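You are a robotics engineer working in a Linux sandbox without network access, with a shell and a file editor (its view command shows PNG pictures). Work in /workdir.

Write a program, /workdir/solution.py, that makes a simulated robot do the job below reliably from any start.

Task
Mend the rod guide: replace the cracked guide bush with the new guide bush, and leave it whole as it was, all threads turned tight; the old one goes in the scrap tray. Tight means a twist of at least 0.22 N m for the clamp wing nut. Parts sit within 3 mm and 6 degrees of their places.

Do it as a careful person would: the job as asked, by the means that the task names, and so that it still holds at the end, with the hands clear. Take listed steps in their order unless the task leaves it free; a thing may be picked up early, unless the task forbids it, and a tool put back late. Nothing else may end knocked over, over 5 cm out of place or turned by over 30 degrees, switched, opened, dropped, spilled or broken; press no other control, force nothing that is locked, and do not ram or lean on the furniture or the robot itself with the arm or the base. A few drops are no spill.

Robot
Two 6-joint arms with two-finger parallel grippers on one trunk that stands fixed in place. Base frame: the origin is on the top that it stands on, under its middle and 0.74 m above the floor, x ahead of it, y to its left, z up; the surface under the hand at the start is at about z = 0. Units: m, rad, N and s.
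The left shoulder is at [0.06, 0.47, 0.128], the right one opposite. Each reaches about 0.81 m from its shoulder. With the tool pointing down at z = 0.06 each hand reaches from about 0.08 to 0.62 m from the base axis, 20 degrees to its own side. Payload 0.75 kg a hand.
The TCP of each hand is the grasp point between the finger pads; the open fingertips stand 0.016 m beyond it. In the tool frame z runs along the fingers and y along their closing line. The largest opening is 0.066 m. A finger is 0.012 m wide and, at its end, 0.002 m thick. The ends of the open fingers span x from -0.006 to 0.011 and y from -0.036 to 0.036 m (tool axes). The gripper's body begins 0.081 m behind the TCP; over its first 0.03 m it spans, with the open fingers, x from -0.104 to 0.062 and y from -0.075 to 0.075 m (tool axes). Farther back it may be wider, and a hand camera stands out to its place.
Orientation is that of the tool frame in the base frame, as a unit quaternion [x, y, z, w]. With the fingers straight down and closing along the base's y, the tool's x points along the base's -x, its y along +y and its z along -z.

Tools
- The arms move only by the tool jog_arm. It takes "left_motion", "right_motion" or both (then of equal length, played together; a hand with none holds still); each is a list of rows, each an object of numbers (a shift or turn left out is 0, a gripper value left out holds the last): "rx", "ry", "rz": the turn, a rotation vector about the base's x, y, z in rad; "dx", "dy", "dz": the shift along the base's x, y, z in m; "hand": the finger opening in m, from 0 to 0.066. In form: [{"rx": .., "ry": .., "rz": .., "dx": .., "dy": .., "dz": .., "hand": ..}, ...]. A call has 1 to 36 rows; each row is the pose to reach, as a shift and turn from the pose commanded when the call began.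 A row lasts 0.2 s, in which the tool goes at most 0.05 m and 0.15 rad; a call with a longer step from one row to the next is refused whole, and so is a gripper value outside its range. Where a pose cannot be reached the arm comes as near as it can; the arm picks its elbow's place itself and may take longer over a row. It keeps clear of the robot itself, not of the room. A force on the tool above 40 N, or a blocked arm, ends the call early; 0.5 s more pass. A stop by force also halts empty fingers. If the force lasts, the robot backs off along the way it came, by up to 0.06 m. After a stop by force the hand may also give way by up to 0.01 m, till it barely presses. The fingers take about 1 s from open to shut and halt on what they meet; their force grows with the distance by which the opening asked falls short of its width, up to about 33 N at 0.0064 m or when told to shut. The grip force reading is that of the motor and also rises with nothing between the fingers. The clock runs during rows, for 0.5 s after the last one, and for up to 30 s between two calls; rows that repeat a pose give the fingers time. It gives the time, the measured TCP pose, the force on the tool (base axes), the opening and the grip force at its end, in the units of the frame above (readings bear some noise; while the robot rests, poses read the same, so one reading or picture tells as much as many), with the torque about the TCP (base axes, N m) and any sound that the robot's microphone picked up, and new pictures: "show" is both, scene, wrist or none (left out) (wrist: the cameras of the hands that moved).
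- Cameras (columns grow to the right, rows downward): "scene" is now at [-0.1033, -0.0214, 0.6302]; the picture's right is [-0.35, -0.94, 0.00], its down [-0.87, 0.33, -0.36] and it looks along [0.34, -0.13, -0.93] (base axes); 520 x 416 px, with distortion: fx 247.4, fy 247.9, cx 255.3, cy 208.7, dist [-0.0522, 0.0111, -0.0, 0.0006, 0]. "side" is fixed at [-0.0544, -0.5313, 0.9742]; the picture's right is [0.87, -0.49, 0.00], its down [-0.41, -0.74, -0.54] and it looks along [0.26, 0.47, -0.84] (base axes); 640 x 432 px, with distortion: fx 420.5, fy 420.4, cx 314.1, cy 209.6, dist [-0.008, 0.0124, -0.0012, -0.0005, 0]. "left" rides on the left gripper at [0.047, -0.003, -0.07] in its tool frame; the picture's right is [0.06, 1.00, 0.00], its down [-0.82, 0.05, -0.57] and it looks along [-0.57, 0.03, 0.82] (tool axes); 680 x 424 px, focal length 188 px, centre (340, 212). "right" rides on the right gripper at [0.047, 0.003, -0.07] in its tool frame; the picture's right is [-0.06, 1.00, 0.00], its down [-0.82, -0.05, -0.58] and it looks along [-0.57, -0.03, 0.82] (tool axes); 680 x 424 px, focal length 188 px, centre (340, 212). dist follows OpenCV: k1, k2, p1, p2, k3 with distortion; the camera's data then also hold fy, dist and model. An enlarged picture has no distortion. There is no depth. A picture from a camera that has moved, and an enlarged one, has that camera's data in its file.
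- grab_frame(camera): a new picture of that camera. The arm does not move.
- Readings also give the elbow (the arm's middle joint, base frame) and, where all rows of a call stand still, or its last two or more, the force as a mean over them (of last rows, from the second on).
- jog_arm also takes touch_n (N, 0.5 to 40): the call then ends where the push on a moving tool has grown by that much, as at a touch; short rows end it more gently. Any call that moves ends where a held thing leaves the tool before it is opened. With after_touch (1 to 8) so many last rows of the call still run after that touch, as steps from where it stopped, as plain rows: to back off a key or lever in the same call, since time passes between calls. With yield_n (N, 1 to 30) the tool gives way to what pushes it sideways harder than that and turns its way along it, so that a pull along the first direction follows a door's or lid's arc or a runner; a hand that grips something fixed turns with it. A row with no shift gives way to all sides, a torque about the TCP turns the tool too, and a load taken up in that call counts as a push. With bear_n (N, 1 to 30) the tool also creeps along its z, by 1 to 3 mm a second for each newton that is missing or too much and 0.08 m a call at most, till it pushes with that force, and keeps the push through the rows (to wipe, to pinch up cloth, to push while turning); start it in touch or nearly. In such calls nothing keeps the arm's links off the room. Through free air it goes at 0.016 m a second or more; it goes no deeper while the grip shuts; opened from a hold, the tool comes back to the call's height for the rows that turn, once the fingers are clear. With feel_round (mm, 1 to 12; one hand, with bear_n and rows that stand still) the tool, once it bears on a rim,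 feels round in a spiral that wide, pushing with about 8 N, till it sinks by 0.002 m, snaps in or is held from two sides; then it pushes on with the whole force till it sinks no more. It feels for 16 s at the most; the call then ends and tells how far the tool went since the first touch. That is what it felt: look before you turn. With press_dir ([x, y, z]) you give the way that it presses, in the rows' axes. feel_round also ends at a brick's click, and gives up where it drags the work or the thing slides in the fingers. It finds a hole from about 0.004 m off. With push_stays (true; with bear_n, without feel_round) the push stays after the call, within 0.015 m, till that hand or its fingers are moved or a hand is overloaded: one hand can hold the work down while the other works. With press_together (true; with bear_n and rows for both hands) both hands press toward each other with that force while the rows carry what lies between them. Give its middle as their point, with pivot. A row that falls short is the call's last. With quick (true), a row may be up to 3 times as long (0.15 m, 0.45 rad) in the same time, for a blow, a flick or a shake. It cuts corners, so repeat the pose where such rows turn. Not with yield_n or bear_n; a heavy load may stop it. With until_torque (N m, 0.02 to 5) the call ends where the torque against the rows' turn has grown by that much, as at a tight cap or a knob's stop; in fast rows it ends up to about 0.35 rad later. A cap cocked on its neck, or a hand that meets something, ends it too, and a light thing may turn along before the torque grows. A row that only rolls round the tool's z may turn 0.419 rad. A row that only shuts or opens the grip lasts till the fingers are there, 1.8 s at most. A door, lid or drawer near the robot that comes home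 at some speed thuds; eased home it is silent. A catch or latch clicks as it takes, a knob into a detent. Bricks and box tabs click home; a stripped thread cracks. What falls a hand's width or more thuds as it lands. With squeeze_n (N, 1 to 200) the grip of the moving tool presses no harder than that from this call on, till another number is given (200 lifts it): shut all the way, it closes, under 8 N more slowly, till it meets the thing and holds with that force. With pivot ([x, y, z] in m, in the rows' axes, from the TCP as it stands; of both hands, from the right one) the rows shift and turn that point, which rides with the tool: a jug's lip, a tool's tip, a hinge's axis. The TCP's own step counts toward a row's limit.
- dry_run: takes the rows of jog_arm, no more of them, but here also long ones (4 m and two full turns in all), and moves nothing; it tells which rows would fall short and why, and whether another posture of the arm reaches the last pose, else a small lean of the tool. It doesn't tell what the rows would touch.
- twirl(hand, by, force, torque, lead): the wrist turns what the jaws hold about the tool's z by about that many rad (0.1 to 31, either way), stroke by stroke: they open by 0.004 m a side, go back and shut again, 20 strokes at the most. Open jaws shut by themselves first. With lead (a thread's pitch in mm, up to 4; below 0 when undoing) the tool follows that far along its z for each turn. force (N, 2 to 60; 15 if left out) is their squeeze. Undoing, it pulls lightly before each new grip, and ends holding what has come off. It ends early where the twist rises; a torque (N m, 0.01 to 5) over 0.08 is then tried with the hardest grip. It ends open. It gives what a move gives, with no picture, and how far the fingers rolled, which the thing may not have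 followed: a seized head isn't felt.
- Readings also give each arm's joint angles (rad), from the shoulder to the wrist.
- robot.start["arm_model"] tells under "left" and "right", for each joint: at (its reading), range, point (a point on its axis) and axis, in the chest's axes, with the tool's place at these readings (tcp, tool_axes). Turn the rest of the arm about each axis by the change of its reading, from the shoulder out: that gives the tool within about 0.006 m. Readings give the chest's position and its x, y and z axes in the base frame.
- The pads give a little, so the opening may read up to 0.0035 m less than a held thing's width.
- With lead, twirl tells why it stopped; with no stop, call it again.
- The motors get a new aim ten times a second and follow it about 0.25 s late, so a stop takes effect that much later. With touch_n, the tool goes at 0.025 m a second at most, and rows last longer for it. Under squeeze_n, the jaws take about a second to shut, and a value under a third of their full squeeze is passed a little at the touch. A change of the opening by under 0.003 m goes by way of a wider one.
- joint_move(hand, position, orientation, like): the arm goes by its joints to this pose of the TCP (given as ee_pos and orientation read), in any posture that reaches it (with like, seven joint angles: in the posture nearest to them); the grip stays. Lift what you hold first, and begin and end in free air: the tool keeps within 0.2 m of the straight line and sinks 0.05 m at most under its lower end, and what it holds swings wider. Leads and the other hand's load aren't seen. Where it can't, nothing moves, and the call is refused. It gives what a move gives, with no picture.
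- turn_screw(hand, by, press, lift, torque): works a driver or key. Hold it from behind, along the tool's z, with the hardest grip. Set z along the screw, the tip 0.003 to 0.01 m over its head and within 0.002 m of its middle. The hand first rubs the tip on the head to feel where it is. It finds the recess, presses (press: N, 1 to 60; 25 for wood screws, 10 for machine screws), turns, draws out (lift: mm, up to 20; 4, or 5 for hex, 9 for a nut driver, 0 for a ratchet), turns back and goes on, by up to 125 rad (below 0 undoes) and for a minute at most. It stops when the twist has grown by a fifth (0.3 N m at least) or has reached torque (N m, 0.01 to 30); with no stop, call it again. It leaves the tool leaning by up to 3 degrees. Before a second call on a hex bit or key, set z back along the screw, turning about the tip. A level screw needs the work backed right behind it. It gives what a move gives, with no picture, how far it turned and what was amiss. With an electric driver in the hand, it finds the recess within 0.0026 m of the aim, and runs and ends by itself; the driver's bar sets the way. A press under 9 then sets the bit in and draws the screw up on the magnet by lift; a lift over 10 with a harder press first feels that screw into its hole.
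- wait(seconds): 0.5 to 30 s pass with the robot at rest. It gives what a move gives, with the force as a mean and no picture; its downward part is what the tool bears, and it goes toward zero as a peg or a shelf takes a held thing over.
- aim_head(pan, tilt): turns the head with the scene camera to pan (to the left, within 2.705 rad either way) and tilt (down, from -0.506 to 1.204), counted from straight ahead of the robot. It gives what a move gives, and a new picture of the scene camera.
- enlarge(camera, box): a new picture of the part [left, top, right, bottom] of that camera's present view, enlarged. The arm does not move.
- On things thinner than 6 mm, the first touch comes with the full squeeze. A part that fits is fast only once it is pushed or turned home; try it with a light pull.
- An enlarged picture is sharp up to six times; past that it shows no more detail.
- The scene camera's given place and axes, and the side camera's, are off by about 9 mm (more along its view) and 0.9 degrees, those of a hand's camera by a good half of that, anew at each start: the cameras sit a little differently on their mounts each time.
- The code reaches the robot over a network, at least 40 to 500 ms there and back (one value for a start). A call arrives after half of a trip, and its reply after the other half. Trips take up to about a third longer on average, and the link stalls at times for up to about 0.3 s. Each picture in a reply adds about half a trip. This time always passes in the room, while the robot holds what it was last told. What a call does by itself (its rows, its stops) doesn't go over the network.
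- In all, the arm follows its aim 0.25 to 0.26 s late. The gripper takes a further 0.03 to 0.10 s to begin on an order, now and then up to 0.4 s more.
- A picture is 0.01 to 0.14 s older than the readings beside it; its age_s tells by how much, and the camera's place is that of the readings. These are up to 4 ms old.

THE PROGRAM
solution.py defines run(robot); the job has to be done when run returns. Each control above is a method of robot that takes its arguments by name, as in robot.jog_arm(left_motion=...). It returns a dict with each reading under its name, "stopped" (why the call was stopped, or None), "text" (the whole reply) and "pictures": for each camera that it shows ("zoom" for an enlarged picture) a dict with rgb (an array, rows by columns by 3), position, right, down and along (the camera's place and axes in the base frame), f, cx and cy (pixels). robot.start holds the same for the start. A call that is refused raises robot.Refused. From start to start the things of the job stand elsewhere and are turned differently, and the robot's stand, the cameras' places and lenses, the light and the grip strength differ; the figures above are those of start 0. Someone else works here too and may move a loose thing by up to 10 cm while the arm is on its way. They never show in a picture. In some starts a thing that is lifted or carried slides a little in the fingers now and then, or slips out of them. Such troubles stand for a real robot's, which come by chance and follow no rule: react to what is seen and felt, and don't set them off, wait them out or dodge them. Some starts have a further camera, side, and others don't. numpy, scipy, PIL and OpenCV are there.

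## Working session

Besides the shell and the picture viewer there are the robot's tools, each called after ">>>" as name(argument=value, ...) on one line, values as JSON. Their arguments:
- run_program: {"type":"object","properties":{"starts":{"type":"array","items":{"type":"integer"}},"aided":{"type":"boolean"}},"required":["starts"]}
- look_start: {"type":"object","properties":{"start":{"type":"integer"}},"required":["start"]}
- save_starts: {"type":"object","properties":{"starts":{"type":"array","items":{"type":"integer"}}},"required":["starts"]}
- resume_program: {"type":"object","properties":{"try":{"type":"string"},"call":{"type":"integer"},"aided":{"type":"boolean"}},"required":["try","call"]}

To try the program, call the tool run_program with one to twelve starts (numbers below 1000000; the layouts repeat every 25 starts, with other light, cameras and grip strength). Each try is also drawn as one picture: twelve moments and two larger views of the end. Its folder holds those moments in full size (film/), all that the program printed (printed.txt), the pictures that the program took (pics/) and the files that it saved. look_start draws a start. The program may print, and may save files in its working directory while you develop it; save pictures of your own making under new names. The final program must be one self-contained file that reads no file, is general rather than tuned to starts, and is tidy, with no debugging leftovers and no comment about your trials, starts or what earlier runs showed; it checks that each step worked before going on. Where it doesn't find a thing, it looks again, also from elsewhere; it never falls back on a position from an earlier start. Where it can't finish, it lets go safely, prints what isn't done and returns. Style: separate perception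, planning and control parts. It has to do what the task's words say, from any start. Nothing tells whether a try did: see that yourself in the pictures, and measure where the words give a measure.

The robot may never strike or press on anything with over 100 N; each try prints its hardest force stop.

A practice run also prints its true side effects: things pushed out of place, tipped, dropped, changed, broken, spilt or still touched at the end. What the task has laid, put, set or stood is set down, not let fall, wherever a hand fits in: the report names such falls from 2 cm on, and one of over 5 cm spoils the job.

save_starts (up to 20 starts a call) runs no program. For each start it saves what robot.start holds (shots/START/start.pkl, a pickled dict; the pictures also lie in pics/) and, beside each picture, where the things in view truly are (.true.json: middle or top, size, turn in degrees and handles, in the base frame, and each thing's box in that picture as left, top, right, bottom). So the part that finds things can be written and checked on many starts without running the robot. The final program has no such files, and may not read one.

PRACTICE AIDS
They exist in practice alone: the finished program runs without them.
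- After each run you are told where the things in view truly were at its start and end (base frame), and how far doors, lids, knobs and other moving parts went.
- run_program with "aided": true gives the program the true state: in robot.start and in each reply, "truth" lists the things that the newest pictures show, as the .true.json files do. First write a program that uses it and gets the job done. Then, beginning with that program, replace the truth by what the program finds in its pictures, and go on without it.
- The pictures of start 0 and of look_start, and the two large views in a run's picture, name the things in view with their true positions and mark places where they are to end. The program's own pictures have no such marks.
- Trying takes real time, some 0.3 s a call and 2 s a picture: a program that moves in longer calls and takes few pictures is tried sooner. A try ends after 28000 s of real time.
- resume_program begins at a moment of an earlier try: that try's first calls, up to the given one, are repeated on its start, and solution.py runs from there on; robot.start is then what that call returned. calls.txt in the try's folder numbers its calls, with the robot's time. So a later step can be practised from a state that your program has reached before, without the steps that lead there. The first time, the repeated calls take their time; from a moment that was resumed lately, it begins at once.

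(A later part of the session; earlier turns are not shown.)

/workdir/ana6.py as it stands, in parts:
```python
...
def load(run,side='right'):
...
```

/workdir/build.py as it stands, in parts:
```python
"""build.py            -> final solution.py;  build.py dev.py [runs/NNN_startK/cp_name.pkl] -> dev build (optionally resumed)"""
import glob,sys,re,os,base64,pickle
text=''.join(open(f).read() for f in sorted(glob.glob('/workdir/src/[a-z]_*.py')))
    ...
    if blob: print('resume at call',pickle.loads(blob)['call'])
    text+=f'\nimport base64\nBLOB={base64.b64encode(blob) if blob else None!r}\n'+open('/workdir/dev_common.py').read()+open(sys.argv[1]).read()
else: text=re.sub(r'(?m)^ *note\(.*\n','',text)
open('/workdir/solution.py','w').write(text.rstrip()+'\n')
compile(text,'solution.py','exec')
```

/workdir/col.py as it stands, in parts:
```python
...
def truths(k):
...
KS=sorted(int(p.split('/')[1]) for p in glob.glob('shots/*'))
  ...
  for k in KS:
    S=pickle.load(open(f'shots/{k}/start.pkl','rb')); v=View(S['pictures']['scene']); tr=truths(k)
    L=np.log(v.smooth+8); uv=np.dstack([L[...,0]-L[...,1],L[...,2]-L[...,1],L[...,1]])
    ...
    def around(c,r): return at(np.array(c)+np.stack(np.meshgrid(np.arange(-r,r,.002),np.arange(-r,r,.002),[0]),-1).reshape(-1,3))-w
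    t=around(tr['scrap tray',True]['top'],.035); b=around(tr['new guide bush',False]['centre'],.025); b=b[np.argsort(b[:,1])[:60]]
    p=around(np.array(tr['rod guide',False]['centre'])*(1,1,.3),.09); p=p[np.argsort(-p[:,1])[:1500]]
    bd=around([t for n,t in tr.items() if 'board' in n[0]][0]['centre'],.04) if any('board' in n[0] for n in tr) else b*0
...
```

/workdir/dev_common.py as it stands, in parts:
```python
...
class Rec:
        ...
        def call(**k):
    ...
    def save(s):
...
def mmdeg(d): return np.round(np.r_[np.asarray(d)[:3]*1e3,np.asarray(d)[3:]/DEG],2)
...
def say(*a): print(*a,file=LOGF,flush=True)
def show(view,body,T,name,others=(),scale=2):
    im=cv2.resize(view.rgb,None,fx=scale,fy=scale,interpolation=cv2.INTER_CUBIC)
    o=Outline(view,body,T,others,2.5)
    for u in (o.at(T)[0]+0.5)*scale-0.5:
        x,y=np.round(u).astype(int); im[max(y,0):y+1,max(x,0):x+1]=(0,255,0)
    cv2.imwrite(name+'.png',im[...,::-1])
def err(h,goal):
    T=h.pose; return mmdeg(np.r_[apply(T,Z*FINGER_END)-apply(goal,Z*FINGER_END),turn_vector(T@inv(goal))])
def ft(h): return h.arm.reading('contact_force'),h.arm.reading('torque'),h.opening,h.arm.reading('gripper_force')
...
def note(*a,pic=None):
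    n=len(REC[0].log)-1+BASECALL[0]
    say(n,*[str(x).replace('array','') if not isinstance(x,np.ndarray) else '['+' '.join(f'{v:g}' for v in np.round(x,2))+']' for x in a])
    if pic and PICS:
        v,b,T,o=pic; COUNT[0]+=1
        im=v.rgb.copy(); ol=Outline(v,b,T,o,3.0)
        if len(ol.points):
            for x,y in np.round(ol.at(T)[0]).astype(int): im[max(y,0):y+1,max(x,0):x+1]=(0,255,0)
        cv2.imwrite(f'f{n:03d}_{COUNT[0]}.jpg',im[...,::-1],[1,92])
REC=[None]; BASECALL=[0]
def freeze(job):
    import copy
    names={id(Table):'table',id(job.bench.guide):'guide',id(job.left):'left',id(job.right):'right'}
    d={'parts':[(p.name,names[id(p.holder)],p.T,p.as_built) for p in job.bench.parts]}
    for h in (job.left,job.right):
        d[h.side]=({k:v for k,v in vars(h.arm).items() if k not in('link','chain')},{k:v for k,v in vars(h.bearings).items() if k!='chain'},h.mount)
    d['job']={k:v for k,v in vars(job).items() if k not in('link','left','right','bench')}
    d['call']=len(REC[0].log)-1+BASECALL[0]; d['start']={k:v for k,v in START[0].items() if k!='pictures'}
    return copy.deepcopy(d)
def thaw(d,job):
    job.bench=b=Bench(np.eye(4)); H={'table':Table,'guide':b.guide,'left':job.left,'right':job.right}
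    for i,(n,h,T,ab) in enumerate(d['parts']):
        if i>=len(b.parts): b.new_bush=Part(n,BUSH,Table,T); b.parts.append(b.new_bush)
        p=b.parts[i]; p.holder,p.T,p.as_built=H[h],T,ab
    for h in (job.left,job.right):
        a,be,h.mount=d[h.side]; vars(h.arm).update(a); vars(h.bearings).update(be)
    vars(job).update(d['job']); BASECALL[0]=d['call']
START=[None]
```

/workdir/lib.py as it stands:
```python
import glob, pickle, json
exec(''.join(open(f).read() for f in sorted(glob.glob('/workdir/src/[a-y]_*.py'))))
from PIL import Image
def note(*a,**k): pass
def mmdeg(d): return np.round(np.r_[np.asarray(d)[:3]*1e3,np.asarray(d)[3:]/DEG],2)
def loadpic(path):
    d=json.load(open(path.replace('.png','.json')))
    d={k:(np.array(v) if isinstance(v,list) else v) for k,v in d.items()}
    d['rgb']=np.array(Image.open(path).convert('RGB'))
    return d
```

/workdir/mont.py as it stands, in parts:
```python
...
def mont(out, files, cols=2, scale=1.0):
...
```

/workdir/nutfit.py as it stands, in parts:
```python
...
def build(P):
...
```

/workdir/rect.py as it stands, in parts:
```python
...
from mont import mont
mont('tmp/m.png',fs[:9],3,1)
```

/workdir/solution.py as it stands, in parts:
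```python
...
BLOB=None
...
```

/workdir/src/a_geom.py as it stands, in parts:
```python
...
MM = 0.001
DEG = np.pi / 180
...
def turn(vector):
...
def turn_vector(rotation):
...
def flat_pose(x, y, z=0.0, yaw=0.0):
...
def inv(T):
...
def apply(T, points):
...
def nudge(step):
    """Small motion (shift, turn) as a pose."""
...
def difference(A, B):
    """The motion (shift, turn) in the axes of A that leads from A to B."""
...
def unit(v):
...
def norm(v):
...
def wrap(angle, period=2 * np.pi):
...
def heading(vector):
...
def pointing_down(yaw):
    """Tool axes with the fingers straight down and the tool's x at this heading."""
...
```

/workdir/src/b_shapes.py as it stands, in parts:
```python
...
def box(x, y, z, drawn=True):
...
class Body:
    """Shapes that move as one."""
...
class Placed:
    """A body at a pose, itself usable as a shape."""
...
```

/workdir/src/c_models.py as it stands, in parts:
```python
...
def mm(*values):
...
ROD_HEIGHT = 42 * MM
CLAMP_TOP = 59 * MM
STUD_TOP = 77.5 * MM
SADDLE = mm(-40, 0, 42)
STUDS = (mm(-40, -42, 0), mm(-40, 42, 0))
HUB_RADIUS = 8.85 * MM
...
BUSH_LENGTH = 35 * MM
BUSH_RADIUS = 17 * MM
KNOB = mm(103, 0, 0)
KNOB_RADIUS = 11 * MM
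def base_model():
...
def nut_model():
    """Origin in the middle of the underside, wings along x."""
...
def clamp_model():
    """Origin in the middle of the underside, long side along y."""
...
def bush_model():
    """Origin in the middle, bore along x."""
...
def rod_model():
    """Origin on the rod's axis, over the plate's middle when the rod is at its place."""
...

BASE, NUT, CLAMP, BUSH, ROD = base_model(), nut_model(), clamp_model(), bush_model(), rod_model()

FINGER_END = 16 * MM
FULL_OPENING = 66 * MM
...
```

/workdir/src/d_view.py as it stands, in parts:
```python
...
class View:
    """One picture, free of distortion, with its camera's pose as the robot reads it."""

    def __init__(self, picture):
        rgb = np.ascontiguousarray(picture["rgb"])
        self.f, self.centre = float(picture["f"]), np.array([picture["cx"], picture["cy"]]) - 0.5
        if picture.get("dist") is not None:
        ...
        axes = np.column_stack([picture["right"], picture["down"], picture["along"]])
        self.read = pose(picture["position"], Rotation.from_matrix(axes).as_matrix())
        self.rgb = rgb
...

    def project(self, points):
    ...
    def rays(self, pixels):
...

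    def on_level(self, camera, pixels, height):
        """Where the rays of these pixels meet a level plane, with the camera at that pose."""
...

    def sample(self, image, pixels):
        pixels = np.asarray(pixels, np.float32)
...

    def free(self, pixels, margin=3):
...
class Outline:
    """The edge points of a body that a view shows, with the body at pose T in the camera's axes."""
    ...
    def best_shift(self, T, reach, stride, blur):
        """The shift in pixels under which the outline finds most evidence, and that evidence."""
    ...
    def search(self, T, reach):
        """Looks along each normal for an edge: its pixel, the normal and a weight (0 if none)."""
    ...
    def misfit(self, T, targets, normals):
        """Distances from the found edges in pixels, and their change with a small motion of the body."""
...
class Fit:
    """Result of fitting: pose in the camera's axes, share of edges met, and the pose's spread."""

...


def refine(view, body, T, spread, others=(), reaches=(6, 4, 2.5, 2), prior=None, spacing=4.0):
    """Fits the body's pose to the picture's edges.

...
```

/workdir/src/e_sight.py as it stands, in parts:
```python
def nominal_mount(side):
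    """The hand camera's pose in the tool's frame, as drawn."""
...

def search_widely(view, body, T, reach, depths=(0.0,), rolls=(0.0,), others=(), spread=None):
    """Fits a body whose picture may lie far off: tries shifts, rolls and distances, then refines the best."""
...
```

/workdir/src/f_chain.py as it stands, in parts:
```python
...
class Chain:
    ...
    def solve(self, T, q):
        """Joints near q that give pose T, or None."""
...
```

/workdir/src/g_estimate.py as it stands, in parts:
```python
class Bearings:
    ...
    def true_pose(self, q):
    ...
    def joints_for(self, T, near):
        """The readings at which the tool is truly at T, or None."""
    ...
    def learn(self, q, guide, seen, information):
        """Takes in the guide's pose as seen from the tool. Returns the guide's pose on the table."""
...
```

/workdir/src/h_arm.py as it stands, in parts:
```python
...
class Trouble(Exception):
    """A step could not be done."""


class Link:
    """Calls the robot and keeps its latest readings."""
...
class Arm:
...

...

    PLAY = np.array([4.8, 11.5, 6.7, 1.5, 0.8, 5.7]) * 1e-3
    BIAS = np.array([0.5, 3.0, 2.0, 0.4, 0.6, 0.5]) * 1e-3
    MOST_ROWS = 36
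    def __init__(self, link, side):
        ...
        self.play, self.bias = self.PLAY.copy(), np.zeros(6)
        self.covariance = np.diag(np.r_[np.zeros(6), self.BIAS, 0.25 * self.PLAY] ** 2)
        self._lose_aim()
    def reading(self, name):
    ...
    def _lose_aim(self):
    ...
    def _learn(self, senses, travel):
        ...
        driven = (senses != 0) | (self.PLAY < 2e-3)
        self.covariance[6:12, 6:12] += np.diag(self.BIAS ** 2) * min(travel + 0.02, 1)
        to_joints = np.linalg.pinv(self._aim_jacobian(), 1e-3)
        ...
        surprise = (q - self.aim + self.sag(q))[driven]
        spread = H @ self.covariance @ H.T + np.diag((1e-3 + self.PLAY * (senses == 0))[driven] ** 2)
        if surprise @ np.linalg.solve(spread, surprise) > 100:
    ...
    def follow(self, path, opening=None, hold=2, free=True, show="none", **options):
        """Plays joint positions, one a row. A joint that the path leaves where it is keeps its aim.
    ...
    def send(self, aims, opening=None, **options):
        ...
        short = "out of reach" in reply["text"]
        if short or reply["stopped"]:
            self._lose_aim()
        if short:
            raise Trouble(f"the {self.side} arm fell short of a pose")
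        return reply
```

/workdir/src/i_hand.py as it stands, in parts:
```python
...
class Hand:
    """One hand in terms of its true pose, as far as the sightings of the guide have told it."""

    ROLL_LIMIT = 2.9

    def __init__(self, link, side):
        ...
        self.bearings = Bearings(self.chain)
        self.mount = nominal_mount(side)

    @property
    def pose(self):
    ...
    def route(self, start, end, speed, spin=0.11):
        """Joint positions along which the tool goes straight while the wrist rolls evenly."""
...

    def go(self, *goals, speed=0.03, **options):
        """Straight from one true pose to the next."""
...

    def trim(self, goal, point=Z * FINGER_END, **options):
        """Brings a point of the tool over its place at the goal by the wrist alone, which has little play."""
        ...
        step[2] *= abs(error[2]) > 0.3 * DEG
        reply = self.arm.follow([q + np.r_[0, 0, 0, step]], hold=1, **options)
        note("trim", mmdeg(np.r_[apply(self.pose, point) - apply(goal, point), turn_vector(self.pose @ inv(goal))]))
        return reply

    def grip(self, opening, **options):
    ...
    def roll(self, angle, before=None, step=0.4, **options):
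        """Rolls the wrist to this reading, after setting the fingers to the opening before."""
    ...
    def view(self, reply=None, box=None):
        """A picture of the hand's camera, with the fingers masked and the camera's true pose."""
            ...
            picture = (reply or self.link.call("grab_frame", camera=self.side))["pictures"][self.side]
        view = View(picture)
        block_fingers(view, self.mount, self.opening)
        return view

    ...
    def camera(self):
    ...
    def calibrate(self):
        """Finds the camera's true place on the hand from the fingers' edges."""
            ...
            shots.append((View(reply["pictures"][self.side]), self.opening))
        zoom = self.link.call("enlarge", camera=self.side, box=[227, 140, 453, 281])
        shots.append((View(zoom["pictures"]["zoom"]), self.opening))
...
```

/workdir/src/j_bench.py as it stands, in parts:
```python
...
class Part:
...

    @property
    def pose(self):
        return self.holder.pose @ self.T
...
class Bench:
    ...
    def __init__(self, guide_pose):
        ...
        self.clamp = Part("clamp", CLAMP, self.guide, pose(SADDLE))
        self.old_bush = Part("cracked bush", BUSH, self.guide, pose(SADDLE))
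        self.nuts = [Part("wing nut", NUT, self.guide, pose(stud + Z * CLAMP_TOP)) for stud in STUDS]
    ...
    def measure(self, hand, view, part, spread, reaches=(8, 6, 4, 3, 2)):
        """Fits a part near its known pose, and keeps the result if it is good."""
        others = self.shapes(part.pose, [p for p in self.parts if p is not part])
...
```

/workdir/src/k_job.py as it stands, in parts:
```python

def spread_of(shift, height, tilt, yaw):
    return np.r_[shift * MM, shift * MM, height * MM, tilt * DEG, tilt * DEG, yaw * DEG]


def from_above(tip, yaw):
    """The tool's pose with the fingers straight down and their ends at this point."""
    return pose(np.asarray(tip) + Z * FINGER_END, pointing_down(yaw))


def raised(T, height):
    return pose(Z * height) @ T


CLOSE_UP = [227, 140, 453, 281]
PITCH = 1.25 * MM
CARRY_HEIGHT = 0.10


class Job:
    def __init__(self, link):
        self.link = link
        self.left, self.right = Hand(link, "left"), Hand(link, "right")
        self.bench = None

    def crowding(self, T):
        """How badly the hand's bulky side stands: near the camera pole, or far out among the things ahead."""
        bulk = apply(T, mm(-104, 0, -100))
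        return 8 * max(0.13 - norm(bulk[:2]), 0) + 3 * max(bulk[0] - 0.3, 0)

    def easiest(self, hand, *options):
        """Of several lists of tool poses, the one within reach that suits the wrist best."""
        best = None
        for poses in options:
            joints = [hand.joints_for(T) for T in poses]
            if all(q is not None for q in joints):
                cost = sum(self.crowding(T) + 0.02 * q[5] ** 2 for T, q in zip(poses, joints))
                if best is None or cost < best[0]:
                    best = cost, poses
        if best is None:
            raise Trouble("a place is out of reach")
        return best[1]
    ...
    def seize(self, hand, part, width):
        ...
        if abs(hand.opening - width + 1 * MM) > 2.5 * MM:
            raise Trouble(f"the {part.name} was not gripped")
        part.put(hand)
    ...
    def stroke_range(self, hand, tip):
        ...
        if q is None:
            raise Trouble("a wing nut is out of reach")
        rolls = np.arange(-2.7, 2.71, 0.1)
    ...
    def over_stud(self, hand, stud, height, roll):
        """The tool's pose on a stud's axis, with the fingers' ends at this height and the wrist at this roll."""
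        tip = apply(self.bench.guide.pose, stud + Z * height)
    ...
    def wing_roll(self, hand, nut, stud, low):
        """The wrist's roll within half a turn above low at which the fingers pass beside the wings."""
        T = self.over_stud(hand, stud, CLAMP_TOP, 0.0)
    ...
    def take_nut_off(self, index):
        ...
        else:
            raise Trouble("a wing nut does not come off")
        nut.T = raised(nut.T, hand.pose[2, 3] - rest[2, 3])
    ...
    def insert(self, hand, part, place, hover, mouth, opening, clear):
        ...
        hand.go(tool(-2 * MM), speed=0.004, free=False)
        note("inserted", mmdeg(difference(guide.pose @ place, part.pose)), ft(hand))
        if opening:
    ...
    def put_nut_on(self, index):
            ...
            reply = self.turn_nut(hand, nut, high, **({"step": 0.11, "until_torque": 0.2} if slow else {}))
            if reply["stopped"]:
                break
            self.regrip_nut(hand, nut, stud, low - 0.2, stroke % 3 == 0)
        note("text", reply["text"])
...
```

```bash
cd /workdir && cp -r src tmp/src_ctx2 && python3 - <<'EOF'
s=open('src/c_models.py').read()
a=s.index('BASE, NUT, CLAMP, BUSH, ROD ='); b=s.index('FINGER_END = ')
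s=s[:a]+'''def tray_model():
    """Origin in the middle of the underside."""
    wall = Body(box(mm(62, 65), mm(-65, 65), mm(0, 30)))
    return Body(*[Placed(wall, flat_pose(0, 0, 0, k * np.pi / 2)) for k in range(4)])


class Kind:
    """A sort of thing: its shape, how it looks, and the ways it can lie on a level surface."""

    def __init__(self, body, middle, radius, rests, colour=None, period=np.pi, round_about_x=False):
        self.body, self.middle, self.radius = body, middle, radius
        self.rests, self.colour, self.period, self.round_about_x = rests, colour, period, round_about_x


BASE = Kind(base_model(), mm(0, 0, 12), 0.11, [pose()], "blue", 2 * np.pi)
TRAY = Kind(tray_model(), mm(0, 0, 15), 0.08, [pose()], "red", np.pi / 2)
ROD = Kind(rod_model(), mm(60, 0, 0), 0.06, [], round_about_x=True)
BUSH = Kind(bush_model(), mm(0, 0, 0), 0.022, [pose(Z * BUSH_RADIUS)], "yellow", round_about_x=True)
OLD_BUSH = Kind(bush_model(), mm(0, 0, 0), 0.022, BUSH.rests, round_about_x=True)
CLAMP = Kind(clamp_model(), mm(0, 0, 8.5), 0.056, [pose()])
NUT = Kind(nut_model(), mm(0, 0, 12), 0.022, [pose()])

'''+s[b:]
open('src/c_models.py','w').write(s)

s=open('src/d_view.py').read()
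s=s.replace('''    """One picture, free of distortion, with its camera's pose as the robot reads it."""''','''    """One picture, free of distortion, with its camera's pose."""''')
s=s.replace('self.read = pose(','self.camera = pose(')
a=s.index('    def on_level('); b=s.index('    def sample(')
s=s[:a]+'''    def pixels(self, points):
        """Where points of the room show."""
        return self.project(apply(inv(self.camera), points))

    def on_level(self, pixel, height):
        """Where a pixel's ray meets a level plane."""
        ray = self.camera[:3, :3] @ self.rays(pixel)
        return self.camera[:3, 3] + ray * (height - self.camera[2, 3]) / min(ray[2], -1e-6)

    def scale(self, point):
        """Pixels per metre at a point of the room."""
        return self.f / max(apply(inv(self.camera), point)[2], 0.02)

    def frame(self, point, radius):
        """The box to enlarge so that a ball round this point fills it."""
        half = self.size / 2 * np.clip(2 * radius * self.scale(point) / self.size[1], 0.2, 1)
        middle = np.clip(self.pixels(point), half, self.size - half)
        return [int(round(v)) for v in (*(middle - half), *(middle + half))]

'''+s[b:]
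s=s.replace('''    """Result of fitting: pose in the camera's axes, share of edges met, and the pose's spread."""''','''    """Result of fitting: the body's pose, the share and count of edge points met, and how sure the pose is."""''')
a=s.index('def refine(')
s=s[:a]+'''def spread_of(shift, height, tilt, yaw):
    """How far a pose may be off, from millimetres and degrees."""
    return np.r_[shift * MM, shift * MM, height * MM, tilt * DEG, tilt * DEG, yaw * DEG]


def refine(view, body, start, spread, others, reaches=(8, 6, 4, 3, 2), spacing=3.0):
    """Fits the body's pose in the room to the picture's edges; others may hide it."""
    turned = np.kron(np.eye(2), start[:3, :3])
    stiffness = turned.T @ np.diag(1 / spread ** 2) @ turned
    T = prior = inv(view.camera) @ start
    coarseness = float(np.clip(0.25 * MM * view.scale(start[:3, 3]), 1, 2))
    for reach in np.array(reaches) * coarseness:
        outline = Outline(view, body, T, [Placed(others, inv(view.camera @ T))], spacing)
        if len(outline.points) < 12:
            return Fit(start)
        targets, normals, weight = outline.search(T, reach)
        for scale in (0.6 * reach, 0.4 * reach, 0.25 * reach):
            residual, jacobian = outline.misfit(T, targets, normals)
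            w = weight / (1 + (residual / scale) ** 2) ** 2 / max(1.0, 0.5 * reach) ** 2
            information = jacobian.T @ (w[:, None] * jacobian)
            pull = jacobian.T @ (w * residual) + stiffness @ difference(prior, T)
            T = T @ nudge(-np.linalg.solve(information + stiffness, pull))
    met = (weight > 0) & (np.abs(outline.misfit(T, targets, normals)[0]) < coarseness)
    return Fit(view.camera @ T, float(met.mean()), int(met.sum()), information)


def best_fit(view, body, middle, trials, reach, spread, others):
    """Slides each trial pose level by up to this reach to where its outline suits best, and refines the best."""
    candidates = []
    for trial in trials:
        centre, T = apply(trial, middle), inv(view.camera) @ trial
        outline = Outline(view, body, T, [Placed(others, inv(trial))], spacing=5)
        if len(outline.points) > 15:
            pixels = int(np.ceil(reach * view.scale(centre)))
            shift, evidence = outline.best_shift(T, pixels, 2 + pixels // 35, 5)
            slid = pose(view.on_level(view.pixels(centre) + shift, centre[2]) - centre) @ trial
            candidates.append((evidence * (1 - 1 / np.sqrt(len(outline.points))), slid))
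    candidates.sort(key=lambda c: -c[0])
    fits = [refine(view, body, trial, spread, others, (10, 7, 5, 4, 3, 2), 4.0) for _, trial in candidates[:6]]
    return max(fits, key=lambda fit: fit.share, default=Fit(np.eye(4)))


def turned_about(T, point, vector):
    """Pose T turned about a point of its own, by a rotation vector in the room's axes."""
    centre, R = apply(T, point), turn(vector)
    return pose(centre - R @ centre, R) @ T


def fit_resting(view, kind, place, reach, spread, others):
    """Finds a thing that lies somehow on a level surface near this place."""
    trials = [flat_pose(*place, yaw) @ rest for rest in kind.rests for yaw in np.arange(0, kind.period, 7.5 * DEG)]
    return best_fit(view, kind.body, kind.middle, trials, reach, spread, others)
'''
open('src/d_view.py','w').write(s)

s=open('src/e_sight.py').read()
s=s[:s.index('def search_widely')]+'''class Plan:
    """A picture laid flat on the table, to pick out colours and free room."""

    CELL = 3 * MM
    POINTS = np.stack(np.meshgrid(np.arange(-0.12, 0.63, CELL), np.arange(-0.51, 0.51, CELL), indexing="ij"), -1)

    def __init__(self, view, height=0.0):
        points = np.dstack([self.POINTS, np.full(self.POINTS.shape[:2], height)])
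        pixels = view.pixels(points)
        self.seen = view.free(pixels) & (apply(inv(view.camera), points)[..., 2] > 0.02)
        logs = np.log(view.sample(view.smooth, np.clip(pixels, -10, 5000)) + 8)
        self.red, self.blue = logs[..., 0] - logs[..., 1], logs[..., 2] - logs[..., 1]

    def coloured(self, colour):
        masks = {"blue": (self.red < -0.07) & (self.blue > 0.03),
                 "red": self.red > 0.38,
                 "yellow": (self.blue < -0.95) & (self.red < 0.42)}
        return masks[colour] & self.seen

    def bare(self):
        """Where the table's wood shows."""
        woody = self.seen & (self.red > 0.03) & (self.red < 0.35) & (self.blue < -0.2) & (self.blue > -0.7)
        if not woody.any():
            return woody
        red, blue = self.red - np.median(self.red[woody]), self.blue - np.median(self.blue[woody])
        wood = self.seen & (np.abs(red) < 0.13) & (blue > -0.3) & (blue < 0.15)
        return cv2.medianBlur(wood.astype(np.uint8), 3) > 0

    def patches(self, mask, radius, count):
        """The middles of the patches of about this radius that stand out most from their surroundings."""
        mask = mask.astype(np.float32)
        inner, outer = (cv2.GaussianBlur(mask, (0, 0), k * radius / self.CELL) for k in (0.5, 1.2))
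        merit, found = inner - outer, []
        while len(found) < count and merit.max() > 0.06:
            found.append(self.POINTS[np.unravel_index(merit.argmax(), merit.shape)])
            merit[np.linalg.norm(self.POINTS - found[-1], axis=2) < 1.5 * radius] = 0
        return found

    @classmethod
    def depth(cls, mask):
        """How far inside the mask each cell lies; below zero outside it."""
        inside, outside = (cv2.distanceTransform(m.astype(np.uint8), cv2.DIST_L2, 5) for m in (mask, ~mask))
        return np.clip(inside - outside, -1e3, 1e3) * cls.CELL

    @classmethod
    def read(cls, chart, points):
        cells = np.round((np.asarray(points)[..., :2] - cls.POINTS[0, 0]) / cls.CELL).astype(int)
        cells = np.clip(cells, 0, np.array(chart.shape) - 1)
        return chart[cells[..., 0], cells[..., 1]]

    @classmethod
    def within(cls, T, low, high):
        """The cells under a rectangle in the frame T."""
        local = (cls.POINTS - T[:2, 3]) @ T[:2, :2]
        return ((local > low) & (local < high)).all(-1)
'''
open('src/e_sight.py','w').write(s)
EOF
cat > tsurvey.py <<'EOF'
from col import *
import time,sys
fs=[]; NOTHING=Body()
for k in KS:
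    S=pickle.load(open(f'shots/{k}/start.pkl','rb')); v=View(S['pictures']['scene']); tr=truths(k); t0=time.time(); out=[k]
    for kind,key,c in ((BASE,('rod guide',False),'centre'),(TRAY,('scrap tray',True),'top'),(BUSH,('new guide bush',False),'centre')):
        p=Plan(v,kind.middle[2]+kind.rests[0][2,3]); seeds=p.patches(p.coloured(kind.colour),kind.radius,3); t=tr[key]
        d=[round(norm(s-t[c][:2])*1e3) for s in seeds]; out.append(d)
        if kind is not BUSH:
            f=fit_resting(v,kind,(*seeds[0],0),0.035,spread_of(10,3,0.5,5),NOTHING)
            out+=[round(f.share,2),np.round((f.T[:2,3]-t[c][:2])*1e3),round(wrap(heading(f.T[:3,0])-t['yaw']*DEG,kind.period)/DEG,1)]
    print(*out,round(time.time()-t0,1))
    if k in(0,5,6,8,9,11,31,34):
        p=Plan(v); P=np.dstack([Plan.POINTS,Plan.POINTS[...,0]*0]); im=v.sample(v.rgb,v.pixels(P)); b=p.bare(); im[b]=(im[b]*(0.4,1,0.4)).astype(np.uint8)
        Image.fromarray(im[::-1,::-1]).save(f'tmp/p{k}.png'); fs.append(f'tmp/p{k}.png')
from mont import mont
mont('tmp/m.png',fs,4,1)
EOF
python3 tsurvey.py | sed 's/  */ /g'
```

```text
0 [496, 592, 566] 0.33 [ 120. -490.] -118.6 [11] 0.75 [ 0. -3.] -0.6 [14, 278, 206] 0.4
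1 [497, 619, 573] 0.4 [ 150. -508.] 73.7 [6] 0.79 [-3. -2.] -0.2 [6, 321] 0.4
2 [464, 527, 59] 0.35 [ 90. -462.] -49.9 [15] 0.8 [-13. -6.] -0.2 [20, 325] 0.4
3 [488, 541, 46] 0.42 [ 119. -537.] 106.4 [15] 0.63 [-9. -5.] -1.8 [19, 278, 166] 0.4
4 [487, 584, 552] 0.41 [ 100. -494.] -117.1 [15] 0.61 [-17. 10.] -1.2 [14] 0.4
5 [426, 464, 39] 0.41 [ 12. -417.] 86.0 [7] 0.81 [-3. -0.] 0.7 [3, 287, 211] 0.3
6 [501, 572, 552] 0.4 [ 130. -511.] -63.1 [9] 0.67 [ 6. -2.] 0.2 [3] 0.4
7 [476, 577, 527] 0.39 [ 66. -491.] 88.1 [7] 0.74 [-2. -3.] -0.4 [3, 126, 180] 0.4
8 [467, 526, 376] 0.44 [ 77. -491.] -128.3 [9] 0.65 [ 4. -0.] 3.3 [13, 282] 0.4
9 [554, 462, 319] 0.47 [ 227. -447.] -42.3 [22] 0.62 [-12. 23.] 0.3 [13, 301] 0.4
10 [474, 537, 597] 0.45 [ 80. -488.] 84.1 [8] 0.82 [-4. 12.] -1.4 [14, 366, 299] 0.4
11 [590, 43, 315] 0.61 [191. 583.] -118.8 [19] 0.88 [ 7. -15.] -0.7 [15, 293, 226] 0.3
25 [492, 584, 556] 0.47 [ 106. -496.] -125.7 [11] 0.9 [-10. 13.] -0.3 [10, 265] 0.4
26 [612, 503, 584] 0.5 [263. 520.] -109.2 [11] 0.83 [ 6. -5.] -0.3 [11, 327] 0.4
27 [598, 467, 533] 0.56 [215. 572.] 42.6 [7] 0.79 [-2. -3.] 0.2 [8, 326] 0.4
28 [490, 547, 28] 0.48 [ 82. -506.] -77.8 [10] 0.77 [ 2. 15.] -0.4 [21, 263] 0.3
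29 [488, 602, 555] 0.42 [ 121. -486.] 61.3 [10] 0.87 [ 0. -3.] -1.7 [12, 360] 0.4
30 [427, 469, 36] 0.42 [ 13. -433.] 89.2 [17] 0.7 [ 5. -11.] 0.3 [14, 303, 223] 0.4
31 [499, 567, 54] 0.42 [ 94. -496.] 123.2 [12] 0.61 [-13. 12.] 0.3 [12, 261, 162] 0.4
32 [475, 523, 579] 0.38 [ 49. -503.] 93.0 [10] 0.7 [10. 6.] -1.8 [10] 0.4
33 [466, 586, 523] 0.37 [ 76. -454.] 49.4 [4] 0.68 [-1. 3.] 1.1 [4] 0.4
34 [516, 579, 54] 0.42 [ 115. -498.] 132.6 [11] 0.79 [-7. -7.] 0.8 [11, 210, 317] 0.4
35 [476, 540, 34] 0.38 [ 105. -504.] -99.3 [11] 0.77 [6. 1.] -1.2 [12, 383, 306] 0.4
36 [689, 399, 16] 0.58 [227. 675.] -27.6 [13] 0.7 [ 4. 16.] -2.1 [25, 266, 193] 0.4
50 [494, 561, 26] 0.39 [ 120. -506.] 52.4 [4] 0.63 [1. 3.] -0.7 [6] 0.4
51 [495, 607, 570] 0.43 [ 144. -498.] 69.5 [16] 0.82 [-17. 6.] 1.0 [12, 315] 0.4
52 [616, 466, 531] 0.49 [241. 592.] 117.6 [19] 0.72 [ 6. -11.] -1.2 [6, 341, 330] 0.4
53 [491, 548, 34] 0.43 [ 89. -526.] 101.3 [14] 0.79 [ 9. -4.] 0.5 [13] 0.4
54 [597, 490, 317] 0.55 [204. 517.] -113.7 [18] 0.79 [ -3. -12.] -1.6 [4] 0.4
55 [452, 426, 38] 0.37 [ 148. -395.] -85.1 [4] 0.76 [-3. 5.] 0.6 [7, 279, 176] 0.4
56 [495, 559, 48] 0.37 [ 100. -506.] 124.9 [12] 0.69 [-12. 10.] -1.3 [14, 256] 0.4
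57 [477, 528, 36] 0.42 [ 68. -518.] 90.3 [10] 0.75 [ 6. -3.] -0.4 [10, 132, 182] 0.4
```

View /workdir/tmp/m.png

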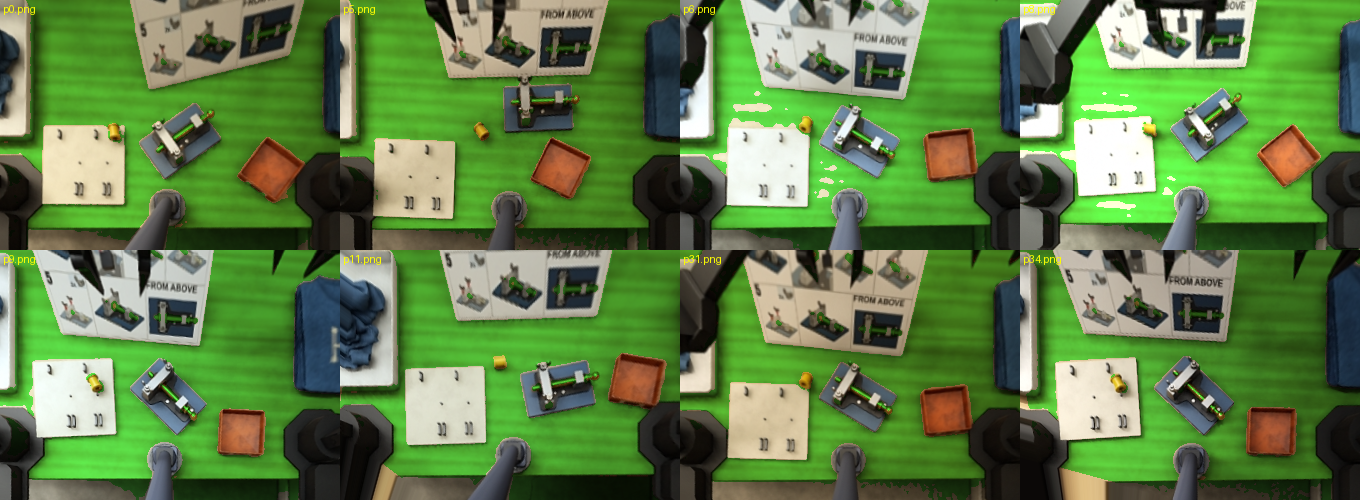

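```bash
cd /workdir && rm src/j_bench.py src/k_job.py && cat > src/ea_bench.py <<'EOF'


# ----------------------------------------------------------------------------
# Perception: what is known of the things
# ----------------------------------------------------------------------------

class Table:
    pose, up = np.eye(4), Z


class Part:
    """A thing whose pose T is kept in the frame of its holder: the table, the guide or a hand."""

    up = Z

    def __init__(self, name, kind, holder=None, T=None):
        self.name, self.kind, self.holder, self.T = name, kind, holder, T
        self.as_built = False

    @property
    def pose(self):
        return self.holder.pose @ self.T

    @property
    def middle(self):
        return apply(self.pose, self.kind.middle)

    def put(self, holder, where=None):
        self.T = inv(holder.pose) @ (self.pose if where is None else where)
        self.holder, self.as_built = holder, False
        x = self.T[:3, 0]
        if self.kind.round_about_x and abs(x[2]) < 0.9:
            z = unit(holder.up - x * (x @ holder.up))
            self.T[:3, :3] = np.column_stack([x, np.cross(z, x), z])


class Bench:
    """The things of the job, and measuring them in pictures."""

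    GOOD, FAIR = 0.7, 0.55

    def __init__(self):
        self.guide = Part("rod guide", BASE)
        self.tray = Part("scrap tray", TRAY)
        self.new_bush = Part("new bush", BUSH)
        self.rod = Part("rod", ROD, self.guide, pose(Z * ROD_HEIGHT))
        self.clamp = Part("clamp", CLAMP, self.guide, pose(SADDLE))
        self.old_bush = Part("cracked bush", OLD_BUSH, self.guide, pose(SADDLE))
        self.nuts = [Part("wing nut", NUT, self.guide, pose(stud + Z * CLAMP_TOP)) for stud in STUDS]
        self.parts = [self.guide, self.tray, self.new_bush, self.rod, self.clamp, self.old_bush, *self.nuts]
        self.rod.as_built = self.clamp.as_built = self.old_bush.as_built = True

    def others(self, *left_out):
        """What may hide the parts named, as one body in the room's frame."""
        known = [p for p in self.parts if p.holder and p.holder is not self.guide or p.holder and self.guide.holder]
        return Body(*[Placed(p.kind.body, p.pose) for p in known if p not in left_out])

    def whole_guide(self):
        """The guide with the parts that have not been moved, and everything else."""
        built = [p for p in self.parts if p.as_built]
        return Body(BASE.body, *[Placed(p.kind.body, p.T) for p in built]), self.others(self.guide, *built)

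    def sight(self, hand, view, insist):
        """Fits the guide in a hand's view, and so corrects both its pose and the hand's. Tells if it was found."""
        G, (body, others) = self.guide.pose, self.whole_guide()
        fit = refine(view, body, G, spread_of(4, 4, 1.2, 1.2), others, spacing=4.0)
        if insist and (fit.share < self.GOOD or hand.bearings.seen_at is None):
            trials = [pose(Z * z) @ G @ flat_pose(0, 0, 0, yaw * DEG)
                      for z in mm(-20, -10, 0, 10, 20) for yaw in range(-9, 10, 3)]
            wide = best_fit(view, body, BASE.middle, trials, 0.05, spread_of(10, 10, 3.5, 3.5), others)
            fit = max(fit, wide, key=lambda f: f.share)
        note("sight", round(fit.share, 2), fit.count, mmdeg(difference(G, fit.T)), pic=(view, body, fit, others))
        if fit.share < (self.FAIR if insist else self.GOOD) or fit.count < 60:
            return False
        seen = hand.mount @ inv(view.camera) @ fit.T
        self.guide.T = hand.bearings.learn(hand.arm.joints, G, seen, fit.information)
        view.camera = hand.camera
        return True

    def measure(self, view, part, spread):
        """Fits a part near its known pose, and keeps the result if it is good."""
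        kind, start, others = part.kind, part.pose, self.others(part)
        fit = refine(view, kind.body, start, spread, others)
        if fit.share < self.GOOD:
            turns = [k * spread[3 + i] * start[:3, i] for i in range(kind.round_about_x, 3) for k in range(-4, 5) if k]
            trials = [start] + [turned_about(start, kind.middle, vector) for vector in turns]
            wide = best_fit(view, kind.body, kind.middle, trials, 3 * spread[0], spread, others)
            fit = wide if wide.share > fit.share + 0.05 else fit
        note("measure", part.name, round(fit.share, 2), fit.count, mmdeg(difference(start, fit.T)), pic=(view, kind.body, fit, others))
        if fit.share >= self.FAIR:
            part.put(part.holder, fit.T)
        return fit.share >= self.FAIR

    def search(self, view, part, near, closer):
        """Looks all over a view for a part, first near a point. closer(point, radius) gives a closer view."""
        kind = part.kind
        body, others = self.whole_guide() if part is self.guide else (kind.body, self.others(part))
        height = apply(kind.rests[0], kind.middle)[2]
        plan = Plan(view, height)
        places = plan.patches(plan.coloured(kind.colour), kind.radius, 8)
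        reach = 0.012 + 0.45 * kind.radius
        spread = spread_of(8, 6, 8, 8) if kind.radius < 0.06 else spread_of(10, 2, 0.5, 5)
        for place in sorted(places, key=lambda p: norm(p - near[:2]))[:4]:
            zoom = closer(np.r_[place, height], kind.radius + reach)
            trials = [flat_pose(*place, 0, yaw) @ rest
                      for rest in kind.rests for yaw in np.arange(0, kind.period, 7.5 * DEG)]
            fit = best_fit(zoom, body, kind.middle, trials, reach, spread, others)
            note("search", part.name, round(fit.share, 2), fit.count, mmdeg(difference(np.eye(4), fit.T)), pic=(zoom, body, fit, others))
            if fit.share >= self.FAIR:
                level = flat_pose(*fit.T[:2, 3], 0, heading(fit.T[:3, 0]))
                part.put(Table, fit.T if kind.radius < 0.06 else level)
                return True
        return False
EOF
python3 - <<'EOF'
s=open('src/d_view.py').read()
s=s[:s.index('\n\ndef fit_resting')]
open('src/d_view.py','w').write(s)
import os
os.rename('src/ea_bench.py','tmp/ea.py')
for a,b in (('i_hand','l_hand'),('h_arm','k_arm'),('g_estimate','h_estimate'),('f_chain','g_chain')): os.rename(f'src/{a}.py',f'src/{b}.py')
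os.rename('tmp/ea.py','src/f_bench.py')

s=open('src/k_arm.py').read()
s=s.replace('''    """A step could not be done."""
''','''    """A step could not be done, perhaps because a part was not where it was thought to be."""

    def __init__(self, message, missing=None):
        super().__init__(message)
        self.missing = missing
''')
s=s.replace('PLAY = np.array([4.8, 11.5, 6.7, 1.5, 0.8, 5.7]) * 1e-3\n    BIAS = np.array([0.5, 3.0, 2.0, 0.4, 0.6, 0.5]) * 1e-3',
 'PLAY = np.array([4.0, 11.4, 7.8, 1.9, 1.9, 5.0]) * 1e-3\n    BIAS = np.array([1.0, 4.0, 2.0, 0.4, 0.8, 0.5]) * 1e-3\n    SCATTER = np.array([1.3, 3.0, 3.2, 1.7, 3.2, 3.0]) * 1e-3')
s=s.replace('0.25 * self.PLAY] ** 2)','0.15 * self.PLAY] ** 2)').replace('np.diag((1e-3 + self.PLAY * (senses == 0))[driven] ** 2)','np.diag((self.SCATTER + self.PLAY * (senses == 0))[driven] ** 2)')
s=s.replace("min(travel + 0.02, 1)","min(travel + 0.03, 1)")
s=s.replace("""            if reply["stopped"]:
                return reply
""","")
s=s.replace('''        if short or reply["stopped"]:
            self._lose_aim()
        if short:
            raise Trouble(f"the {self.side} arm fell short of a pose")
''','''        if short or reply["stopped"]:
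            note("STOP", reply["stopped"], [t for t in reply["text"].split("\\n") if ": [" not in t][-4:])
            self._lose_aim()
            raise Trouble(f"the {self.side} arm was stopped ({reply['stopped'] or 'out of reach'})")
''')
open('src/k_arm.py','w').write(s)

s=open('src/l_hand.py').read()
s=s.replace('''    ROLL_LIMIT = 2.9
''','''    up = -Z
''')
a=s.index('    def go(self'); b=s.index('    def trim(')
s=s[:a]+'''    def path(self, goals, speed):
        """Joint positions that lead straight from one true pose to the next."""
        q, path = self.arm.joints, []
        for goal in goals:
            end = self.joints_for(goal)
            if end is None:
                raise Trouble("a pose is out of reach")
            path += self.route(q, end, speed)
            q = end
        return path

    def go(self, *goals, speed=0.03, **options):
        reply = self.arm.follow(self.path(goals, speed), **options)
        note("go", self.side, err(self, goals[-1]))
        return reply

    def settle(self, goal, point=Z * FINGER_END, within=0.8 * MM):
        """Corrects the pose until a point of the tool is over its place at the goal."""
        for _ in range(7):
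            off = apply(self.pose, point) - apply(goal, point)
            lean = turn_vector(self.pose @ inv(goal))
            if abs(off[2]) > 1.8 * MM or norm(off[:2]) > 3.5 * MM or norm(lean[:2]) > 1.3 * DEG:
                self.go(goal)
            elif norm(off[:2]) > within or abs(lean[2]) > 0.7 * DEG:
                self.trim(goal, point)
            else:
                return

    def feed(self, goal, way, beyond):
        """Goes in steps along a direction to the goal and beyond it, until something holds the tool back.

        Returns how far short of the goal the tool ends.
        """
        left = short = way @ (goal - self.pose)[:3, 3]
        while left > -beyond:
            left, before = max(left - 5.5 * MM, -beyond), short
            self.go(pose(-way * left) @ goal, speed=0.004, free=False, hold=1)
            short = way @ (goal - self.pose)[:3, 3]
            if short - left > (4 * MM if before - short < 1 * MM else 7.5 * MM):
                break
        note("feed", round(short * 1e3, 1), round(left * 1e3, 1), ft(self))
        return short

'''+s[b:]
s=s.replace('def trim(self, goal, point=Z * FINGER_END, **options):','def trim(self, goal, point):').replace("reply = self.arm.follow([q + np.r_[0, 0, 0, step]], hold=1, **options)","self.arm.follow([q + np.r_[0, 0, 0, 0.7 * step]], hold=1)")
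s=s.replace('''turn_vector(self.pose @ inv(goal))]))
        return reply
''','''turn_vector(self.pose @ inv(goal))]))
''')
s=s.replace('''        view = View(picture)
        block''','''        view = View(picture)
        view.camera = self.camera
        block''')
s=s.replace('''    @property
    def camera(self):''','''    def closer(self, point, radius):
        """An enlarged view of a ball round this point."""
        return self.view(box=self.lens.frame(self.camera, point, radius))

    @property
    def camera(self):''')
s=s.replace('''        self.mount = nominal_mount(side)
''','''        self.mount = nominal_mount(side)
        self.lens = View(link.robot.start["pictures"][side])
''')
s=s.replace('''zoom = self.link.call("enlarge", camera=self.side, box=[227, 140, 453, 281])''','''zoom = self.link.call("enlarge", camera=self.side, box=[int(k * n / 3) for k in (1, 2) for n in self.lens.size])''')
s+='''

class Head:
    """The scene camera."""

    TILT = 1.2

    def __init__(self, link):
        self.link, self.lens = link, None

    def view(self, pan):
        self.lens = View(self.link.call("aim_head", pan=pan, tilt=self.TILT)["pictures"]["scene"])
        return self.lens

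    def closer(self, point, radius):
        box = self.lens.frame(self.lens.camera, point, radius)
        return View(self.link.call("enlarge", camera="scene", box=box)["pictures"]["zoom"])
'''
open('src/l_hand.py','w').write(s)

s=open('src/d_view.py').read()
a=s.index('    def frame(self'); b=s.index('    def sample(')
s=s[:a]+'''    def frame(self, camera, point, radius):
        """The box to enlarge so that a ball round this point fills it, with the camera at that pose."""
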